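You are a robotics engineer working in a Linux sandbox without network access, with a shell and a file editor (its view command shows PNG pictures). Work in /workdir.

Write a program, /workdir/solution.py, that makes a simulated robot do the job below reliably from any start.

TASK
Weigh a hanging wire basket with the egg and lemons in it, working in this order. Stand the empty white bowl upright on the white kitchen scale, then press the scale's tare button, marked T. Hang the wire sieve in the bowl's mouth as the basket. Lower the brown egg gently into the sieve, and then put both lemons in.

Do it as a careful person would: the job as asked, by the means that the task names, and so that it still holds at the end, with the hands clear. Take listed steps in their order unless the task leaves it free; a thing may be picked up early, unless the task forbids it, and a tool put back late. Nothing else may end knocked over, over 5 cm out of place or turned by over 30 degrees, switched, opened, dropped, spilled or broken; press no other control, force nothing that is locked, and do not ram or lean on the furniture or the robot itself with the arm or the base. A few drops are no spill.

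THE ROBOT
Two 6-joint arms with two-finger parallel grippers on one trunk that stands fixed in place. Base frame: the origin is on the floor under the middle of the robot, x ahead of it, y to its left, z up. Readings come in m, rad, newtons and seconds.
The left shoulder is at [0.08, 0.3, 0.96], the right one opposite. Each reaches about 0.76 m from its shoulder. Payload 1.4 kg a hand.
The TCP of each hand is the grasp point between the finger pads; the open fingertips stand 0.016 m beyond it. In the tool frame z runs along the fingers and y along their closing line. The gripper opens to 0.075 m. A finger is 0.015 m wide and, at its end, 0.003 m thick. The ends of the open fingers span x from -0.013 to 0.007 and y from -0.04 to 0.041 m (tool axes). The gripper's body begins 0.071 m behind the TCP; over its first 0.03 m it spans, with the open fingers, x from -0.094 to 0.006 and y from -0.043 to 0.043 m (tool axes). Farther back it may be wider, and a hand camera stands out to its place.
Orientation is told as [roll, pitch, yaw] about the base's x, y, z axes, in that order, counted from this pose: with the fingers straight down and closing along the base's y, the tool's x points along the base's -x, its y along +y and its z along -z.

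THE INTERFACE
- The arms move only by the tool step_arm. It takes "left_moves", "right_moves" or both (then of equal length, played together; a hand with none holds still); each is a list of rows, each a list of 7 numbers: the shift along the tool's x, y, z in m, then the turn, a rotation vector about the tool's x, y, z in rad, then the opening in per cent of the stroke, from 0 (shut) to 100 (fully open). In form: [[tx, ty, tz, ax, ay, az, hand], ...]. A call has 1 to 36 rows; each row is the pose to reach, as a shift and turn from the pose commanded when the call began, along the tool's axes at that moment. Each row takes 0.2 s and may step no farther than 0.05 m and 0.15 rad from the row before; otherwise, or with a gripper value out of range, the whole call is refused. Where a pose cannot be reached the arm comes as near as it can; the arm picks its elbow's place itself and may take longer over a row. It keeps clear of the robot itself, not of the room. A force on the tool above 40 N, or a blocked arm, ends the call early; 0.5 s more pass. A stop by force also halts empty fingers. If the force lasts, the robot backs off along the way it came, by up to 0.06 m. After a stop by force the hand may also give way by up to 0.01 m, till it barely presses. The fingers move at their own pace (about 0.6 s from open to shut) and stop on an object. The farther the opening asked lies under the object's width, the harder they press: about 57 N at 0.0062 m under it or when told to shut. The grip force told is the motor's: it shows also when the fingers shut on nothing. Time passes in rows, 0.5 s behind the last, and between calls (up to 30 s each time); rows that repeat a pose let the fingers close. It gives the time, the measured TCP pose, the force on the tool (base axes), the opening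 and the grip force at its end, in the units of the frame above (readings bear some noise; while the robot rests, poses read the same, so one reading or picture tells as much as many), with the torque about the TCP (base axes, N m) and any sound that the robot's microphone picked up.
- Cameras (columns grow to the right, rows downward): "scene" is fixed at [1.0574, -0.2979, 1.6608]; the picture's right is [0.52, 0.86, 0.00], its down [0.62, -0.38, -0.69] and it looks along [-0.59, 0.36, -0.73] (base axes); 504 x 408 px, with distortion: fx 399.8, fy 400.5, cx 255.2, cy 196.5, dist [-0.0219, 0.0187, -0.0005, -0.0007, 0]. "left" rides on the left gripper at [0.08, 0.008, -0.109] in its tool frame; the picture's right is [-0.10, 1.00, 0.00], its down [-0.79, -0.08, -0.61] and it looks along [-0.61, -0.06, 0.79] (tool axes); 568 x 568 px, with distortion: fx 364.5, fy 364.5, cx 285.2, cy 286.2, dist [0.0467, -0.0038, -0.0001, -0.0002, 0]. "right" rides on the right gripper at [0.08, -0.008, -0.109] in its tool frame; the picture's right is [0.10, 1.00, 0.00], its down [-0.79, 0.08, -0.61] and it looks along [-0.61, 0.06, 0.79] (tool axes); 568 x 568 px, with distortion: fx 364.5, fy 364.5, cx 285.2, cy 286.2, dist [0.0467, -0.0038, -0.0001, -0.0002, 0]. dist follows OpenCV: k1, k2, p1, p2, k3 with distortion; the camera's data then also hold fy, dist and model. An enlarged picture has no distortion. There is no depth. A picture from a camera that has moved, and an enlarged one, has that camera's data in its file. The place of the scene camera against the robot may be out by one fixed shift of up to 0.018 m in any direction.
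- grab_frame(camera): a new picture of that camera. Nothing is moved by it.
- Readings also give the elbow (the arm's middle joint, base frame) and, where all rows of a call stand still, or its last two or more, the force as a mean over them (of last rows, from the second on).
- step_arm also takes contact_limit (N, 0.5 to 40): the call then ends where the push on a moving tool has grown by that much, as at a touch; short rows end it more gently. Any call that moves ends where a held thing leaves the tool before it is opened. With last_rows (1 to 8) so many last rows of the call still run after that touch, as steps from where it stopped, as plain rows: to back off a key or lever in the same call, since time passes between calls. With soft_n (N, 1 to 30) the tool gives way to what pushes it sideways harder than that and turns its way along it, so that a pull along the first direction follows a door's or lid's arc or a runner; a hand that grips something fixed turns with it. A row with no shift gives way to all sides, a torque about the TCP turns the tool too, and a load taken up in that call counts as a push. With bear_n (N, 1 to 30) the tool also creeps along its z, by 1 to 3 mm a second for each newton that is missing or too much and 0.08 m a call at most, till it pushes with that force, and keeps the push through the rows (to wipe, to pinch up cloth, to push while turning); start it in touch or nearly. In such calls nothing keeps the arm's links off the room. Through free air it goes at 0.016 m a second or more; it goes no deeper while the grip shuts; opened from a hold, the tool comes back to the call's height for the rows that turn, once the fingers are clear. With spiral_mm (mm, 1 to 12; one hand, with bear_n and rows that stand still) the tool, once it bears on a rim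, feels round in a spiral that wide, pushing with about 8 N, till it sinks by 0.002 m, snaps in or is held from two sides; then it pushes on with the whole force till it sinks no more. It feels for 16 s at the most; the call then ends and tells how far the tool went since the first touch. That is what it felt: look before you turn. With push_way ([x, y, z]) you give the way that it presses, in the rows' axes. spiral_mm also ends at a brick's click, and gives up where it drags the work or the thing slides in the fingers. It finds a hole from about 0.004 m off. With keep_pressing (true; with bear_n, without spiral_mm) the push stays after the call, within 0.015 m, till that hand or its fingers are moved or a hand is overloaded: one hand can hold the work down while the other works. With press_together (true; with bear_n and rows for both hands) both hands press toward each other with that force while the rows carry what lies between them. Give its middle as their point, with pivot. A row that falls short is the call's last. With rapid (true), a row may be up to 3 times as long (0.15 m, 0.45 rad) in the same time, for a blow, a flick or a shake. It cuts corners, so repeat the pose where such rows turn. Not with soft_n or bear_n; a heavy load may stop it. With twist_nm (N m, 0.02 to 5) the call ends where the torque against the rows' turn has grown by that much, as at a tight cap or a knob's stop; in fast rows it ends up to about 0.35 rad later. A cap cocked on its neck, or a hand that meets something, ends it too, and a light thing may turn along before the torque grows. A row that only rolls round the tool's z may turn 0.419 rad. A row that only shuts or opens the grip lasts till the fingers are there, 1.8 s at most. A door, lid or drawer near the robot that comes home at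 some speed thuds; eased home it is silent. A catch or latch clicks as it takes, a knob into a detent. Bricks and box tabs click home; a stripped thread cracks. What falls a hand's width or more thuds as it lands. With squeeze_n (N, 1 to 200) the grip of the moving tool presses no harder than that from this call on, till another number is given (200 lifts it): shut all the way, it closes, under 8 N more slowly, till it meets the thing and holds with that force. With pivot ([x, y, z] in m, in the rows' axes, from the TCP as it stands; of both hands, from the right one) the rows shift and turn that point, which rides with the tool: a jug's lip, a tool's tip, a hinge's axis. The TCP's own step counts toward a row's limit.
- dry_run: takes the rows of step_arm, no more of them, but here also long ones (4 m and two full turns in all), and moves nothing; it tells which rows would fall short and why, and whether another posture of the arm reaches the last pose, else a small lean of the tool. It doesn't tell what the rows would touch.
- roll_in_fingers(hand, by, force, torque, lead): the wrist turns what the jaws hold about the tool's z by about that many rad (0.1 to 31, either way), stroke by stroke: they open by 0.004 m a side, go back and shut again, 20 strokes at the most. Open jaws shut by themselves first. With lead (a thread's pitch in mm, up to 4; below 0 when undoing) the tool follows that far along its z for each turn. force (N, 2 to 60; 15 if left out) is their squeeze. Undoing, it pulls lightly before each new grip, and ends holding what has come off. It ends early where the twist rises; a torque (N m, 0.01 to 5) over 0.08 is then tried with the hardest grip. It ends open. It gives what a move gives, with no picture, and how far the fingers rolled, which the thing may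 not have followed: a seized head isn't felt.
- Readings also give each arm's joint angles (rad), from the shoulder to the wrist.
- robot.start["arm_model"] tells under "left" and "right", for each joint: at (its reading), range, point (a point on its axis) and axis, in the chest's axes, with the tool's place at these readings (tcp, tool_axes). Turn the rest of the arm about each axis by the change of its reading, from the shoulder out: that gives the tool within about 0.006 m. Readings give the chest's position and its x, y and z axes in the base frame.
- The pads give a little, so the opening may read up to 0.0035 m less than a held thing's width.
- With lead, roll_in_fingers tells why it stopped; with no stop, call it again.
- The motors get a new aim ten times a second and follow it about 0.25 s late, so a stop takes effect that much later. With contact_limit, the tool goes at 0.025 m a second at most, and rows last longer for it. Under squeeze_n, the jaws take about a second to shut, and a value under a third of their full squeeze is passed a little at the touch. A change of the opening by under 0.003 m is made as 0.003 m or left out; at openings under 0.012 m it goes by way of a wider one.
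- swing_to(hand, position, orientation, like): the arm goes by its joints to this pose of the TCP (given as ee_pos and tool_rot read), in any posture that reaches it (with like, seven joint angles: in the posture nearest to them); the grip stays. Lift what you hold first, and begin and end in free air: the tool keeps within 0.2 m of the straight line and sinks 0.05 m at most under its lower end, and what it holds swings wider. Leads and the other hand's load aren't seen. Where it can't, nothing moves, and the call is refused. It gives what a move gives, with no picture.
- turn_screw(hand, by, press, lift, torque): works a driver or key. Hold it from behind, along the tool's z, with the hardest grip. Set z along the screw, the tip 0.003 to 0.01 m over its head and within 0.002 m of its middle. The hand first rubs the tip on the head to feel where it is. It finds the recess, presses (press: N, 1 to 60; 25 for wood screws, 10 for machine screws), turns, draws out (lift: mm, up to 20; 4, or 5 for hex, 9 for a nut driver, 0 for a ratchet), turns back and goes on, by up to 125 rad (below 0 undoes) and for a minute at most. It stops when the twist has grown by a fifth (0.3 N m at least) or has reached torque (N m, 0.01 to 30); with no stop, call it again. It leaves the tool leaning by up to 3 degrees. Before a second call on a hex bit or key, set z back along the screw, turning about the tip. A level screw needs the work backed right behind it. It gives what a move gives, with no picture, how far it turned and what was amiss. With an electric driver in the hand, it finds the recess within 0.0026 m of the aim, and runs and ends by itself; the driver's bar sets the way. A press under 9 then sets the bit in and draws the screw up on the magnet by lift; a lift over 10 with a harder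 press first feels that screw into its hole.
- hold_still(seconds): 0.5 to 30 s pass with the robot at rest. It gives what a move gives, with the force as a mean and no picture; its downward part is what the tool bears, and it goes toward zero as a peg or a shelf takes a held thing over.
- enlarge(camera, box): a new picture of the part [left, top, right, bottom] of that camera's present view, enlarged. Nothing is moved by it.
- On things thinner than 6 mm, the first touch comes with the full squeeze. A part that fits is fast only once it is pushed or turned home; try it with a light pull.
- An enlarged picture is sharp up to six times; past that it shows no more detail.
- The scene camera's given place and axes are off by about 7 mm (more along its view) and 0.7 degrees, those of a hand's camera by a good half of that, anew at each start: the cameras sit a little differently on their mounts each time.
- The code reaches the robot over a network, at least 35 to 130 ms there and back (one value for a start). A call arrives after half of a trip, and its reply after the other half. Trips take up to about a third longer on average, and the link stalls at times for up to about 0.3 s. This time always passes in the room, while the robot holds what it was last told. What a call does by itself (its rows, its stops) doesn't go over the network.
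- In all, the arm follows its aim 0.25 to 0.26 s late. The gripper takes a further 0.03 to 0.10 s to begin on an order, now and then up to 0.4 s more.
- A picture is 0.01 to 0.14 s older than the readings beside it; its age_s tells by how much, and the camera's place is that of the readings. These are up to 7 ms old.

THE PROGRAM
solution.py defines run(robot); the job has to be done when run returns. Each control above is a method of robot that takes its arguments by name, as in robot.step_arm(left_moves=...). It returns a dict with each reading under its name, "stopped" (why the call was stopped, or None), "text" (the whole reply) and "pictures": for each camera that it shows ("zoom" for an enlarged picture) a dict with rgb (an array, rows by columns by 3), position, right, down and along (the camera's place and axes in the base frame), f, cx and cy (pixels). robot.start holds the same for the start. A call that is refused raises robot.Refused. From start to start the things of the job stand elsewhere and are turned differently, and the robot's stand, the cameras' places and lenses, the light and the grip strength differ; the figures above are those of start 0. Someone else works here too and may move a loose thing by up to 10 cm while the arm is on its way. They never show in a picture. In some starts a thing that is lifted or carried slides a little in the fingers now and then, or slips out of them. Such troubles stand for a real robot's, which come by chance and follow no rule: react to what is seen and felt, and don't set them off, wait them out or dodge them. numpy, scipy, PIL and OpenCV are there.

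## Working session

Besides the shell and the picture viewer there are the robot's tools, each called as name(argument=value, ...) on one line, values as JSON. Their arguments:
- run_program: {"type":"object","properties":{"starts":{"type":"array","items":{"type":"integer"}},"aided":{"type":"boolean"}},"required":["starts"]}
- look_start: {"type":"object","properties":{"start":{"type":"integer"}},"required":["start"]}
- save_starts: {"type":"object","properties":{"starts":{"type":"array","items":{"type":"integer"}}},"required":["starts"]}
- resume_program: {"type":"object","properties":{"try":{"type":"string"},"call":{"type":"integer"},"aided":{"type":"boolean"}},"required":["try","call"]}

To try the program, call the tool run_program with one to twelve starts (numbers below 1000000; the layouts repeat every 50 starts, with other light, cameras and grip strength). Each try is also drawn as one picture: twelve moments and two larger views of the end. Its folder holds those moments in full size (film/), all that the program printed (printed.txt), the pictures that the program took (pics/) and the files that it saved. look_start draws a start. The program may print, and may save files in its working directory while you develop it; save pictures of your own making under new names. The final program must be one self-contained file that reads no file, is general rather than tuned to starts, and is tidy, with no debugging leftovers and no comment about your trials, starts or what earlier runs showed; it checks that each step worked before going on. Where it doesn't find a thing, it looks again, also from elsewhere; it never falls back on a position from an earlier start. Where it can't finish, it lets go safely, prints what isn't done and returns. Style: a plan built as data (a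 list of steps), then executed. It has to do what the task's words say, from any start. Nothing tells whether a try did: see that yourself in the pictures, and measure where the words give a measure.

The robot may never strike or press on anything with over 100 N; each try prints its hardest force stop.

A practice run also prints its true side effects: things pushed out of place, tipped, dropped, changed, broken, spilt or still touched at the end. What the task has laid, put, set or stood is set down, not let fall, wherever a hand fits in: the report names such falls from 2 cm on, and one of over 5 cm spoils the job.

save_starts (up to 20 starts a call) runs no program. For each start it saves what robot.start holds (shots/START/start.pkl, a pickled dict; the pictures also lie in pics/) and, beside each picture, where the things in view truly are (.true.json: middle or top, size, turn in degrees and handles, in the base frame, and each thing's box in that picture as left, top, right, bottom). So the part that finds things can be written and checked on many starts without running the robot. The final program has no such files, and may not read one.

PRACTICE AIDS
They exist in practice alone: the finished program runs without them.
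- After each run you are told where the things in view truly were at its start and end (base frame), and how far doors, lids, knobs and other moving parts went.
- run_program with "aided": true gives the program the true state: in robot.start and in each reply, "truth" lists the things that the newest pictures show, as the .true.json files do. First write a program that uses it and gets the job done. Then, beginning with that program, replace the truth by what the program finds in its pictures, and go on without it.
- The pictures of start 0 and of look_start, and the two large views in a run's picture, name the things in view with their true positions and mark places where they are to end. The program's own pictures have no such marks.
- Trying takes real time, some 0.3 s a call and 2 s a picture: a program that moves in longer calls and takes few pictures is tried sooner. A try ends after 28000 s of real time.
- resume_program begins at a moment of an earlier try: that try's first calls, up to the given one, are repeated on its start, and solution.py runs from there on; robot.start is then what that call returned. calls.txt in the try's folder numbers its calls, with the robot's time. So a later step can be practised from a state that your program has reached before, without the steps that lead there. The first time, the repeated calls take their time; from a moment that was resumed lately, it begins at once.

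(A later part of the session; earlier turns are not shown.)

View /workdir/view/a.png

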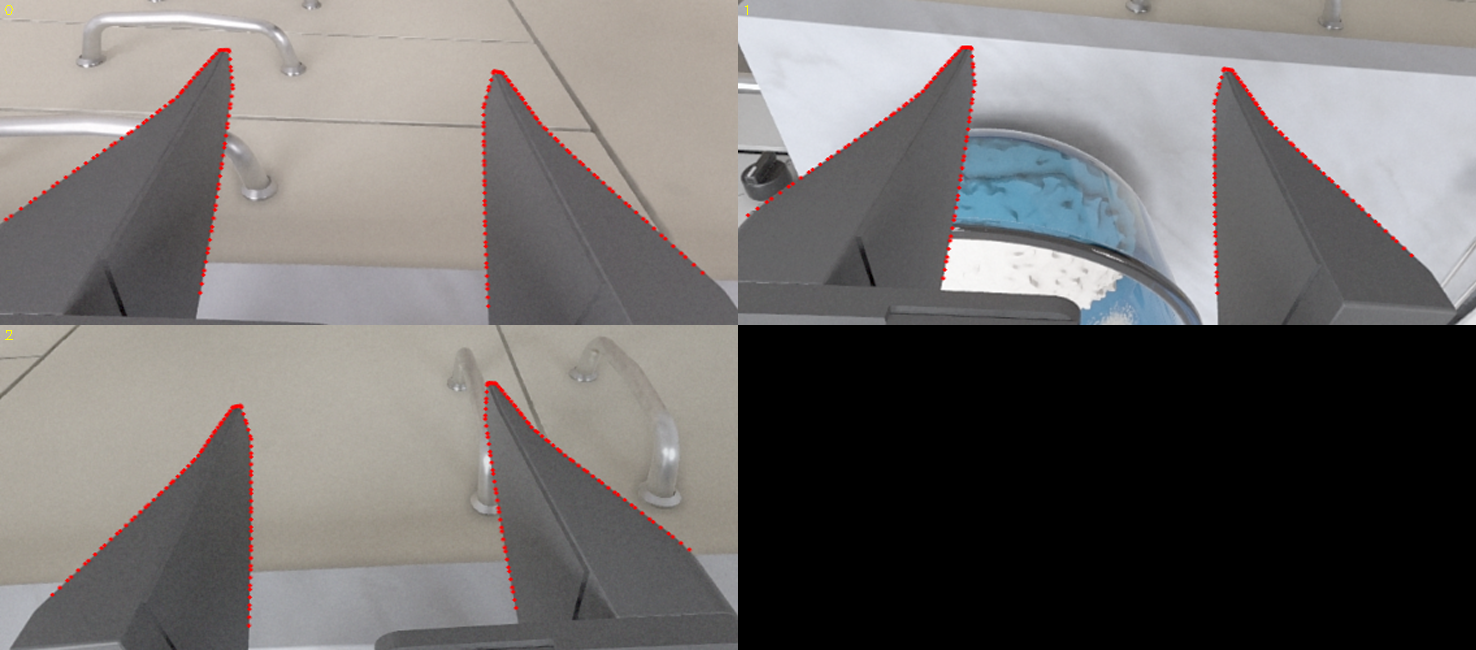

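```bash
cd /workdir; ls -la . src dev runs; cat src/a_geometry.py
```

```text
.:
total 44
drwxr-xr-x  9 agent agent 4096 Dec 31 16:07 .
drwxr-xr-x 22 root  root  4096 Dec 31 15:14 ..
drwxr-xr-x  3 agent agent 4096 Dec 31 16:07 dev
drwxr-xr-x  2 agent agent 4096 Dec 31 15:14 pics
drwxr-xr-x 10 agent agent 4096 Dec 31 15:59 runs
drwxr-xr-x 22 agent agent 4096 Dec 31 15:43 shots
-rw-r--r--  1 agent agent 1559 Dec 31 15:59 solution.py
drwxr-xr-x  2 agent agent 4096 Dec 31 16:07 src
drwxr-xr-x  3 agent agent 4096 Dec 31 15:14 start0
drwxr-xr-x  2 agent agent 4096 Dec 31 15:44 view

dev:
total 91564
drwxr-xr-x 3 agent agent     4096 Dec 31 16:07 .
drwxr-xr-x 9 agent agent     4096 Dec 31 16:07 ..
-rw-r--r-- 1 agent agent 93664095 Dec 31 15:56 V.pkl
drwxr-xr-x 2 agent agent     4096 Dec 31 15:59 __pycache__
-rw-r--r-- 1 agent agent      253 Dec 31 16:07 build.py
-rw-r--r-- 1 agent agent     1591 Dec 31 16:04 col.py
-rw-r--r-- 1 agent agent      687 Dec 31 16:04 fing.py
-rw-r--r-- 1 agent agent     2082 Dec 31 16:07 fing2.py
-rw-r--r-- 1 agent agent     5287 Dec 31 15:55 fit0.py
-rw-r--r-- 1 agent agent     2226 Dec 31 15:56 fit1.py
-rw-r--r-- 1 agent agent     1051 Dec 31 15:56 geo0.py
-rw-r--r-- 1 agent agent     1625 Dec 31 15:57 geo1.py
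-rw-r--r-- 1 agent agent      563 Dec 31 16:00 geo2.py
-rw-r--r-- 1 agent agent     2240 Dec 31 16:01 geo3.py
-rw-r--r-- 1 agent agent     6032 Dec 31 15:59 lib.py
-rw-r--r-- 1 agent agent    23950 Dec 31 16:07 main.py
-rw-r--r-- 1 agent agent      794 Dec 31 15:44 mont.py

runs:
total 40
drwxr-xr-x 10 agent agent 4096 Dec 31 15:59 .
drwxr-xr-x  9 agent agent 4096 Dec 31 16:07 ..
drwxr-xr-x  4 agent agent 4096 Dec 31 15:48 002_start0
drwxr-xr-x  4 agent agent 4096 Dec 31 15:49 003_start0
drwxr-xr-x  4 agent agent 4096 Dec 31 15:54 004_start0
drwxr-xr-x  4 agent agent 4096 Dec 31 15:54 004_start13
drwxr-xr-x  4 agent agent 4096 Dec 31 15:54 004_start3
drwxr-xr-x  4 agent agent 4096 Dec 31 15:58 005_start0
drwxr-xr-x  4 agent agent 4096 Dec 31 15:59 006_start0
drwxr-xr-x  4 agent agent 4096 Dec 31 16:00 007_start0

src:
total 36
drwxr-xr-x 2 agent agent 4096 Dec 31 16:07 .
drwxr-xr-x 9 agent agent 4096 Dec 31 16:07 ..
-rw-r--r-- 1 agent agent 7329 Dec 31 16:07 a_geometry.py
-rw-r--r-- 1 agent agent 7485 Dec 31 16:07 b_shapes.py
-rw-r--r-- 1 agent agent 9136 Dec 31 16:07 c_vision.py
"""Weigh an egg and two lemons in a wire sieve that hangs in a bowl on a kitchen scale.

The things are found by fitting their outlines to the pictures. One least-squares estimate
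holds their poses together with the errors of the cameras and the joints, so every look also
calibrates the robot. Grasps, set-downs and paths are searched for within reach and clear of
the things. The job itself is the list PLAN at the end of the file.

Lengths are in metres and angles in radians. A pose is a 4 x 4 matrix in the base frame.
"""
from collections import namedtuple
from dataclasses import dataclass

import cv2
import numpy as np
from scipy.ndimage import gaussian_filter1d, map_coordinates
from scipy.spatial.transform import Rotation

COUNTER = 0.90                                  # height of the worktop
WORK_MIDDLE, WORK_SPAN = (0.56, 0.02), (0.28, 0.52)    # the part of it that the arms can reach
SIDES = {"left": 1, "right": -1}
X, Y, Z = range(3)
UP = np.array([0.0, 0.0, 1.0])
DEG = np.pi / 180


class Setback(Exception):
    """Something did not go as planned; the step has to begin again."""


# ---------------------------------------------------------------- poses

def shift(x=0.0, y=0.0, z=0.0):
    """Translation; with arrays, a batch of them."""
    offset = np.stack(np.broadcast_arrays(x, y, z), -1)
    pose = np.tile(np.eye(4), offset.shape[:-1] + (1, 1))
    pose[..., :3, 3] = offset
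    return pose


def spin(axis, angle):
    """Rotation about X, Y or Z; with an array, a batch of them."""
    pose = np.tile(np.eye(4), np.shape(angle) + (1, 1))
    i, j = (axis + 1) % 3, (axis + 2) % 3
    pose[..., i, i] = pose[..., j, j] = np.cos(angle)
    pose[..., j, i] = np.sin(angle)
    pose[..., i, j] = -np.sin(angle)
    return pose


def pointing(heading, tilt):
    """Tool with level closing line whose fingers lean from straight down toward heading."""
    return spin(Z, heading) @ spin(Y, np.pi - tilt)


def moved(pose, offset):
    pose = pose.copy()
    pose[..., :3, 3] += offset
    return pose


def place(pose, points):
    """Points given in the pose's frame, told in the frame around it."""
    return points @ np.swapaxes(pose[..., :3, :3], -1, -2) + pose[..., None, :3, 3]


def nudged(pose, twist):
    """The pose shifted by twist[:3] and turned about its own origin by twist[3:]."""
    pose = moved(pose, twist[:3])
    pose[:3, :3] = Rotation.from_rotvec(twist[3:]).as_matrix() @ pose[:3, :3]
    return pose


def gap(goal, pose):
    """The twist that nudges pose onto goal."""
    turn = Rotation.from_matrix(goal[:3, :3] @ pose[:3, :3].T).as_rotvec()
    return np.r_[goal[:3, 3] - pose[:3, 3], turn]


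def lever(arm):
    """Maps a twist about one point to the same twist about the point that lies arm from it."""
    matrix = np.eye(6)
    matrix[:3, 3:] = np.cross(np.eye(3), arm).T
    return matrix


def both(rotation):
    """Turns the two halves of a twist."""
    return np.kron(np.eye(2), rotation[:3, :3])


def yaw_of(pose):
    return np.arctan2(pose[..., 1, 0], pose[..., 0, 0])


def tilt_of(pose):
    return np.arccos(np.clip(pose[..., 2, 2], -1, 1))


inverse, norm = np.linalg.inv, np.linalg.norm


# ---------------------------------------------------------------- the arm's build

UPPER_ARM, FOREARM, WRIST = 0.264, 0.2522, 0.074
TOOL_OFFSET = (0.0433, 0.0, 0.1666)
JOINT_AXES = (Z, Y, Y, Y, X, Z)
JOINT_LOW = np.array([-2.5, -1.53, 0.0, -1.29, -1.53, -2.05])
JOINT_HIGH = np.array([2.5, 2.05, 2.81, 1.77, 1.53, 2.05])
STROKE = 0.075


def arm_base(side):
    return np.array([0.06, 0.3 * SIDES[side], 0.96])


def links(side, joints):
    """The frames at the six joints, and the tool's as the seventh."""
    steps = (arm_base(side), (0.02, 0, 0), (0, 0, UPPER_ARM), (0, 0, FOREARM), (0, 0, WRIST), (0, 0, 0))
    frames, pose = [], np.eye(4)
    for k, (step, axis) in enumerate(zip(steps, JOINT_AXES)):
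        pose = pose @ shift(*step) @ spin(axis, joints[..., k])
        frames.append(pose)
    return frames + [pose @ shift(*TOOL_OFFSET)]


def tool_at(side, joints):
    return links(side, joints)[-1]


def joints_for(side, pose):
    """Elbow-up joint angles for a tool pose, and the length by which the arm could still stretch."""
    wrist = (pose @ inverse(shift(*TOOL_OFFSET)))[..., :3, 3] - arm_base(side)
    swing = np.arctan2(wrist[..., 1], wrist[..., 0])
    local = spin(Z, -swing) @ pose
    pitch = np.arctan2(local[..., 0, 2], local[..., 2, 2]) % (2 * np.pi)
    hand = spin(Y, -pitch) @ local
    out = np.hypot(wrist[..., 0], wrist[..., 1]) - 0.02 - WRIST * np.sin(pitch)
    up = wrist[..., 2] - WRIST * np.cos(pitch)
    length = np.hypot(out, up)
    elbow = np.arccos(np.clip((length ** 2 - UPPER_ARM ** 2 - FOREARM ** 2) / (2 * UPPER_ARM * FOREARM), -1, 1))
    shoulder = np.arctan2(out, up) - np.arctan2(FOREARM * np.sin(elbow), UPPER_ARM + FOREARM * np.cos(elbow))
    joints = np.stack([swing, shoulder, elbow, pitch - shoulder - elbow, -np.arcsin(hand[..., 1, 2]),
                       np.arctan2(-hand[..., 0, 1], hand[..., 0, 0])], -1)
    return joints, UPPER_ARM + FOREARM - length


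# Cross sections of a finger from tip to root: tool z, its edge on the -x side, its thickness.
FINGER = np.array([[0.016, -0.006, 0.003], [0.0, -0.020, 0.006], [-0.020, -0.038, 0.011],
                   [-0.037, -0.056, 0.019], [-0.050, -0.076, 0.026], [-0.057, -0.095, 0.027],
                   [-0.070, -0.095, 0.027]])
FINGER_EDGE = 0.007                             # its straight edge, on the +x side


def block(low, high, counts=(2, 2, 2)):
    """A grid of points through a box."""
    return np.stack(np.meshgrid(*map(np.linspace, low, high, counts)), -1).reshape(-1, 3)


def ring(radius, height=0.0, count=90):
    angle = np.linspace(0, 2 * np.pi, count)
    return np.c_[radius * np.cos(angle), radius * np.sin(angle), np.full(count, height)]


def hand_parts(opening):
    """Points on the hand in the tool frame, as a list of roughly convex parts."""
    finger = []
    for z in np.linspace(0.016, -0.070, 12):
        edge, thickness = (np.interp(-z, -FINGER[:, 0], FINGER[:, k]) for k in (1, 2))
        across = int((FINGER_EDGE - edge) / 0.02) + 2
        finger.append(block((edge, opening / 2, z), (FINGER_EDGE, opening / 2 + thickness, z), (across, 2, 1)))
    finger = np.concatenate(finger)
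    rails = np.r_[block((-0.096, -0.043, -0.088), (0.006, 0.043, -0.066), (2, 7, 2)),
                  block((-0.08, -0.043, -0.088), (-0.01, 0.043, -0.088), (5, 2, 1))]
    motor = np.concatenate([ring(0.03, z, 9)[:-1] for z in (-0.105, -0.13, -0.16, -0.195)]) - (TOOL_OFFSET[0], 0, 0)
    camera = np.r_[block((0.0, 0, -0.12), (0.06, 0, -0.118), (6, 1, 1)),
                   block((0.072, -0.018, -0.13), (0.1, 0.018, -0.102), (2, 3, 2))]
    return [finger, finger * (1, -1, 1), rails, motor, camera]


def link_parts(side, joints):
    """Points around the upper arm, the forearm and the wrist in the base frame."""
    frames = links(side, joints)
    return [place(frames[1], block((-0.04, -0.04, -0.1), (0.04, 0.04, UPPER_ARM + 0.04))),
            place(frames[2], block((-0.1, -0.04, -0.04), (0.035, 0.04, 0.06))),
            place(frames[2], block((-0.06, -0.035, 0.04), (0.035, 0.035, FOREARM + 0.035))),
            place(frames[3], block((-0.095, -0.035, 0.03), (0.03, 0.035, WRIST + 0.035)))]
```

```bash
cd /workdir; cat src/b_shapes.py; cat src/c_vision.py
```

```text
# ---------------------------------------------------------------- the things' shapes

LIGHT, DARK, WIRE = 1, -1, 0                    # what an edge encloses, or that it is a thin wire
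WIRE_RADIUS = 0.0018


def strokes(line, count, kind):
    """A line, running anticlockwise round what it encloses, cut into strokes of five points."""
    line = np.asarray(line, float)
    run = np.r_[0, np.cumsum(norm(np.diff(line, axis=0), axis=1))]
    at = (np.arange(count * 5) + 0.5) * run[-1] / (count * 5)
    points = np.stack([np.interp(at, run, line[:, k]) for k in range(3)], -1)
    return points.reshape(count, 5, 3), np.full(count, kind)


def joined(*parts):
    return tuple(np.concatenate(column) for column in zip(*parts))


def rounded_box(length, width, radius, height):
    arcs = ring(radius, height, 49)[:-1]
    corners = np.repeat([(1, 1, 0), (-1, 1, 0), (-1, -1, 0), (1, -1, 0)], 12, axis=0)
    line = arcs + corners * (length / 2 - radius, width / 2 - radius, 0)
    return np.r_[line, line[:1]]


def box_distance(points, middle, half):
    beyond = np.abs(points - np.float32(middle)) - np.float32(half)
    return norm(np.maximum(beyond, 0), axis=-1) + np.minimum(beyond.max(-1), 0)


class Shell:
    """A thin wall of revolution, given by its middle line as (radius, height) pairs."""

    def __init__(self, profile, thickness):
        self.profile = np.array(profile)
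        line = strokes(np.c_[self.profile, self.profile[:, 0] * 0], 40, WIRE)[0].reshape(-1, 3)[:, :2]
        cells = np.stack(np.mgrid[0:0.2:0.001, -0.1:0.2:0.001], -1)
        nearest = np.min([norm(cells - point, axis=-1) for point in line], axis=0)
        self.table = np.float32(nearest - thickness / 2)
        self.surface = np.concatenate([ring(r, h, 15)[:-1] for r, h in self.profile[1:]])

    def distance(self, points):
        row = np.hypot(points[..., 0], points[..., 1]) * 1000 + 0.5
        column = points[..., 2] * 1000 + 100.5
        return self.table[np.minimum(row, 199).astype(int), np.clip(column, 0, 299).astype(int)]


class Shape:
    """What is known of a kind of thing. Its frame has z up and x along its length."""
    channel = "grey"            # the picture's channel that shows its outline
    stance = np.eye(4)          # its pose when it stands on a flat top at the origin
    period = 2 * np.pi          # the turn after which it looks the same
    yaw_step = 5 * DEG
    slack = 0.0007              # how well its outline is known
    wobble = 0.3 * DEG          # how well its stance is known

    def colour_fits(self, colour):
        return True


class Scale(Shape):
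    height, size = 0.018, 0.14
    pan = shift(0.018, 0, height)
    button = shift(-0.0855, -0.055, height + 0.003)
    display = shift(-0.085, 0, height)
    edges = joined(strokes(rounded_box(0.2196, 0.17, 0.02, height), 64, LIGHT),
                   strokes(place(display, rounded_box(0.0238, 0.0604, 0.0003, 0)), 24, DARK),
                   strokes(place(button, ring(0.009, -0.001)), 12, DARK))
    patch = place(pan, ring(0.04, count=9))

    def outline(self, eye):
        return self.edges

    def distance(self, points):
        return box_distance(points, (0, 0, self.height / 2), (0.11, 0.085, self.height / 2))


class Bowl(Shape):
    height, size = 0.067, 0.09
    period = yaw_step = 2 * np.pi
    wall = Shell([(0, 0.002), (0.032, 0.002), (0.046, 0.013), (0.0575, 0.026), (0.0655, 0.041),
                  (0.070, 0.055), (0.0725, 0.066)], 0.004)
    foot = ring(0.034, count=24)
    surface = wall.surface
    patch = ring(0.045, height, 9)

    def outline(self, eye):
        return strokes(ring(0.0743, self.height), 60, LIGHT)

    def distance(self, points):
        return self.wall.distance(points)

    def colour_fits(self, colour):
        return abs(colour[0] - colour[2]) < 0.06


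class Sieve(Shape):
    """The x axis runs from the handle to the hook."""
    height, size, radius = 0.0815, 0.17, 0.0858
    stance = spin(Y, -6.5 * DEG)
    yaw_step, slack, wobble = 2.5 * DEG, 0.0012, 1.5 * DEG
    wall = Shell([(0, 0.002), (0.033, 0.002), (0.051, 0.011), (0.061, 0.021), (0.071, 0.04),
                  (0.076, 0.057), (0.081, 0.07), (0.0845, 0.081)], 0.005)
    prong = np.array([(-0.088, 0.017, height), (-0.12, 0.0095, height), (-0.226, 0.0117, height),
                      (-0.232, 0.008, height), (-0.235, 0, height)])
    edges = joined(strokes(ring(radius, height), 56, WIRE), strokes(prong, 22, WIRE),
                   strokes(prong * (1, -1, 1), 22, WIRE))
    surface = np.r_[wall.surface, edges[0][56::3, 2], [(0.11, 0, height)]]
    patch = ring(0.045, height, 9)

    def outline(self, eye):
        return self.edges

    def distance(self, points):
        handle = box_distance(points, (-0.162, 0, self.height), (0.075, 0.013, 0.002))
        hook = box_distance(points, (0.098, 0, self.height), (0.012, 0.016, 0.003))
        return np.minimum(self.wall.distance(points), np.minimum(handle, hook))


class Fruit(Shape):
    """An egg or a lemon: an ellipsoid about its middle."""
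    height, period, yaw_step, wobble = 0.0, np.pi, 30 * DEG, 4 * DEG

    def __init__(self, channel, length, width, slack, squeeze, warmth):
        self.channel, self.slack, self.squeeze, self.warmth = channel, slack, squeeze, warmth
        self.radius, self.size = width / 2, length * 0.75
        self.axes = np.array([length, width, width]) / 2
        self.stance = shift(z=self.radius)
        self.surface = np.concatenate([ring(np.sqrt(1 - h * h), h, 11)[:-1, ::-1]
                                       for h in (-0.98, -0.8, -0.45, 0, 0.45, 0.8, 0.98)]) * self.axes
        self.patch = ring(self.radius / 2, count=9)

    def outline(self, eye):
        sight = eye / self.axes
        far = max(norm(sight), 1.1)
        facing = spin(Z, np.arctan2(sight[1], sight[0])) @ spin(Y, np.arccos(sight[2] / norm(sight)))
        return strokes(place(facing, ring(np.sqrt(1 - far ** -2), 1 / far)) * self.axes, 32, LIGHT)

    def distance(self, points):
        axes = np.float32(self.axes)
        level = norm(points / axes, axis=-1) + 1e-6
        return (level - 1) * level / (norm(points / axes ** 2, axis=-1) + 1e-4)

    def colour_fits(self, colour):
        warmth = colour[0] - colour[2]
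        return self.warmth[0] < warmth < self.warmth[1] and colour[0] - colour[1] > 0.05


class Fingers(Shape):
    """The open fingers as their own camera sees them."""
    slack, size = 0.0004, 0.08
    outer = np.array([(0.006, 0.0285, -0.050), (0.006, 0.0190, -0.037), (0.006, 0.0100, -0.020),
                      (0.006, 0.0065, -0.008), (0.006, 0.0045, 0.003), (0.006, 0.0020, 0.0155)])
    inner = np.array([(0.006, 0.0, 0.016), (-0.006, 0.0, 0.015), (-0.030, 0.0, -0.012), (-0.045, 0.0, -0.027)])

    def __init__(self, opening):
        points, kinds = joined(strokes(self.outer, 16, DARK), strokes(self.inner, 12, DARK),
                               strokes([self.outer[-1], self.inner[0]], 2, DARK))
        points = points + (0, opening / 2, 0)
        self.edges = joined((points, kinds), (points[:, ::-1] * (1, -1, 1), kinds))

    def outline(self, eye):
        return self.edges


SCALE, BOWL, SIEVE = Scale(), Bowl(), Sieve()
EGG = Fruit("brown", 0.055, 0.042, slack=0.001, squeeze=12, warmth=(0.11, 0.27))
LEMON = Fruit("yellow", 0.076, 0.057, slack=0.0015, squeeze=25, warmth=(0.27, 0.7))
THINGS = {"scale": SCALE, "bowl": BOWL, "sieve": SIEVE, "egg": EGG, "first lemon": LEMON, "second lemon": LEMON}


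# ---------------------------------------------------------------- pictures

class View:
    """One picture, with what is needed to measure in it."""

    def __init__(self, source, picture, white):
        self.source, self.picture = source, picture
        rgb = np.float32(picture["rgb"]) / np.float32(white)
        self.colour = rgb / (rgb.sum(-1, keepdims=True) + 12)
        red, green, blue = np.moveaxis(self.colour, -1, 0)
        self.channels = {"grey": np.log(rgb.mean(-1) + 10),
                         "yellow": 2 * np.clip(green - blue, 0.06, 0.3),
                         "brown": 4 * np.clip(red - green - 0.5 * np.maximum(green - blue - 0.11, 0), -0.01, 0.1)}
        self.hidden = np.zeros(rgb.shape[:2], np.uint8)
        self.told = camera_pose(picture)
        self.joints = self.mount = None         # of the arm that carries the camera

    def pixels(self, points):
        """Where points of the camera's frame show."""
        depth = np.maximum(points[..., 2], 1e-3)
        x, y = points[..., 0] / depth, points[..., 1] / depth
        k1, k2, p1, p2, k3 = self.picture.get("dist", np.zeros(5))
        r2 = np.minimum(x * x + y * y, 2.5)
        gain = 1 + r2 * (k1 + r2 * (k2 + r2 * k3))
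        x, y = x * gain + 2 * p1 * x * y + p2 * (r2 + 2 * x * x), y * gain + p1 * (r2 + 2 * y * y) + 2 * p2 * x * y
        f = self.picture["f"]
        pixels = np.stack([f * x + self.picture["cx"], self.picture.get("fy", f) * y + self.picture["cy"]], -1)
        return np.clip(pixels, -5000, 5000)

    def hide(self, points, border):
        """Mask out a convex body, given by points of the camera's frame."""
        points = points[points[:, 2] > 0.01]
        if len(points) > 2:
            hull = cv2.convexHull(np.int32(self.pixels(points)))
            cv2.fillConvexPoly(self.hidden, hull, 1)
            cv2.polylines(self.hidden, [hull], True, 1, 2 * border)

    def shows(self, pixels):
        return sample(self.hidden, pixels, order=0, outside=1) == 0


def camera_pose(picture):
    pose = shift(*picture["position"])
    pose[:3, :3] = Rotation.from_matrix(np.c_[picture["right"], picture["down"], picture["along"]]).as_matrix()
    return pose


def sample(image, pixels, order=1, outside=None):
    return map_coordinates(image, [pixels[..., 1], pixels[..., 0]], order=order,
                           mode="nearest" if outside is None else "constant", cval=outside or 0)


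def white_of(view, camera):
    """The camera's colour cast, taken from the grey worktop."""
    top = block((0.42, -0.35, COUNTER), (0.85, 0.35, COUNTER), (60, 90, 1))
    pixels = view.pixels(place(inverse(camera), top))
    column, row = np.int32(pixels[view.shows(pixels)]).T
    colour = np.median(view.colour[row, column], axis=0) if len(row) > 100 else np.ones(3)
    return colour / colour.mean()


def scan(view, camera, shape, guess, span, yaws, count):
    """The likeliest poses of a shape near a guess, from edges in the picture laid flat at its height."""
    cell, eye, level = 0.002, camera[:3, 3], guess[2, 3] + shape.height
    templates = []
    for yaw in yaws:
        pose = nudged(guess, np.r_[0, 0, 0, 0, 0, yaw])
        points, kinds = shape.outline((inverse(pose) @ camera)[:3, 3])
        rays = place(pose, points) - eye
        flat = (eye + rays * (level - eye[2]) / np.minimum(rays[..., 2:], -0.01) - guess[:3, 3]) @ (1, 1j, 0)
        templates.append((pose, flat[:, 2] / cell, np.exp(1j * np.angle(flat[:, -1] - flat[:, 0])) / 1j, kinds))
    half = int(min(max(np.abs(spots).max() for _, spots, _, _ in templates), 200)) + 2
    rows, columns = (int(reach / cell) + half for reach in span)
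    ground = np.dstack([*np.mgrid[-rows:rows + 1, -columns:columns + 1] * cell + guess[:2, 3, None, None],
                        np.full((2 * rows + 1, 2 * columns + 1), level)])
    pixels = view.pixels(place(inverse(camera), ground))
    image = cv2.GaussianBlur(view.channels[shape.channel], (0, 0), 0.8)
    image = cv2.GaussianBlur(sample(image, pixels), (0, 0), 0.7)
    down, across = np.gradient(image)
    slope = -(down + 1j * across) * cv2.erode(np.uint8(view.shows(pixels)), np.ones((3, 3)))
    slope /= np.abs(slope) + (0.02 if shape.channel == "grey" else 0.06)
    lines = slope * np.exp(1j * np.angle(slope))
    field = cv2.GaussianBlur(np.float32(np.dstack([slope.real, slope.imag, lines.real, lines.imag])), (0, 0), 1.3)
    scores = []
    for _, spots, normals, kinds in templates:
        steps, wires = normals * kinds, normals ** 2 * (kinds == WIRE)
        template = np.zeros((2 * half + 1, 2 * half + 1, 4), np.float32)
        at = np.clip(np.int32(np.round([spots.real, spots.imag])) + half, 0, 2 * half)
        np.add.at(template, tuple(at), np.c_[steps.real, steps.imag, wires.real, wires.imag])
        scores.append(cv2.matchTemplate(field, template, cv2.TM_CCORR))
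    best, turn = np.max(scores, axis=0), np.argmax(scores, axis=0)
    found = []
    for _ in range(count):
        row, column = np.unravel_index(best.argmax(), best.shape)
        offset = np.array([row + half - rows, column + half - columns, 0]) * cell
        found.append(moved(templates[turn[row, column]][0], offset))
        best[max(row - 7, 0):row + 8, max(column - 7, 0):column + 8] = -np.inf
    return found


def edge_offsets(view, image, pixels, normals, kinds, wire_width, reach):
    """How far along each stroke's normal the picture has the edge, and whether it has one."""
    steps = np.arange(-reach - 4, reach + 4.1, 0.5)
    probes = pixels[:, :, None] + steps[:, None] * normals[:, None, None]
    slope = -2 * gaussian_filter1d(sample(image, probes).mean(1), 1.5, axis=1, order=1)
    window = np.exp(-0.5 * ((steps[:, None] - steps) / np.clip(wire_width, 1, 8)[:, None, None]) ** 2)
    ridge = np.einsum("sij,sj->si", window, np.abs(slope)) / window[:, len(steps) // 2].sum(1, keepdims=True)
    response = np.where(kinds[:, None] == WIRE, ridge, slope * kinds[:, None])
    response *= view.shows(probes[:, 2])
    liking = np.tanh(response / 0.1) * np.exp(-0.5 * (steps / reach) ** 2)
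    peak = (response[:, 1:-1] > response[:, :-2]) & (response[:, 1:-1] >= response[:, 2:])
    at = np.argmax(np.where(peak, liking[:, 1:-1], -1), axis=1) + 1
    before, top, after = (response[np.arange(len(at)), at + k] for k in (-1, 0, 1))
    offsets = steps[at] + 0.25 * np.clip((before - after) / np.minimum(before - 2 * top + after, -1e-9), -1, 1)
    return offsets, (top > 0.008) & peak.any(1)


@dataclass
class Sighting:
    """A thing's pose in a camera's frame. root @ gap(true pose, relative) should equal target."""
    view: View
    relative: np.ndarray
    root: np.ndarray
    target: np.ndarray
    shown: float                # the share of the outline that nothing hides
    match: float                # the share of that which the picture bears out
    stay: object = None         # which of the thing's resting places it tells of


def trace(view, shape, relative, covariance, reach, blocked=None):
    """Draw a shape's outline onto the picture's edges, beginning reach pixels around a guess."""
    start, prior, f = relative, inverse(covariance), view.picture["f"]
    image = view.channels[shape.channel]
    for reach in np.geomspace(max(reach, 3), 2.5, 7):
        points, kinds = shape.outline(inverse(relative)[:3, 3])
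        points = place(relative, points)
        pixels, middle = view.pixels(points), points[:, 2]
        along = pixels[:, -1] - pixels[:, 0]
        normals = along[:, ::-1] * (-1, 1) / (norm(along, axis=1, keepdims=True) + 1e-9)
        depth = np.maximum(middle[:, 2], 0.01)
        shown = view.shows(pixels).all(1)
        if blocked:
            shown &= ~blocked(middle)
        offsets, found = edge_offsets(view, image, pixels, normals, kinds, WIRE_RADIUS * f / depth, reach)
        pull = np.c_[normals, -(normals * middle[:, :2]).sum(1) / depth] * (f / depth)[:, None]
        slopes = np.c_[pull, np.cross(middle - relative[:3, 3], pull)]
        noise = np.hypot(0.5, 0.6 * shape.slack * f / depth)
        step = np.zeros(6)
        for _ in range(4):
            misses = offsets - slopes @ step
            weights = (found & shown) / (1 + (misses / np.maximum(noise, reach / 3)) ** 2) ** 2 / (2 * noise) ** 2
            information = slopes.T @ (weights[:, None] * slopes)
            evidence = slopes.T @ (weights * offsets)
            step = np.linalg.solve(information + prior, evidence + prior @ gap(start, relative))
        relative = nudged(relative, step)
    agrees = found & shown & (np.abs(offsets - slopes @ step) < 1.8 * noise)
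    values, vectors = np.linalg.eigh(information)
    root = np.sqrt(np.maximum(values, 1e-6))[:, None] * vectors.T
    target = np.linalg.solve(root.T, evidence - information @ step)
    unknown = np.diag(np.r_[[shape.slack] * 3, [0.004] * 3] ** 2)
    unknown[:3, :3] += np.outer(relative[:3, 3], relative[:3, 3]) * (0.5 * shape.slack / shape.size) ** 2
    soften = inverse(np.linalg.cholesky(np.eye(6) + root @ unknown @ root.T))
    return Sighting(view, relative, soften @ root, soften @ target, shown.mean(), agrees.sum() / max(shown.sum(), 1))
```

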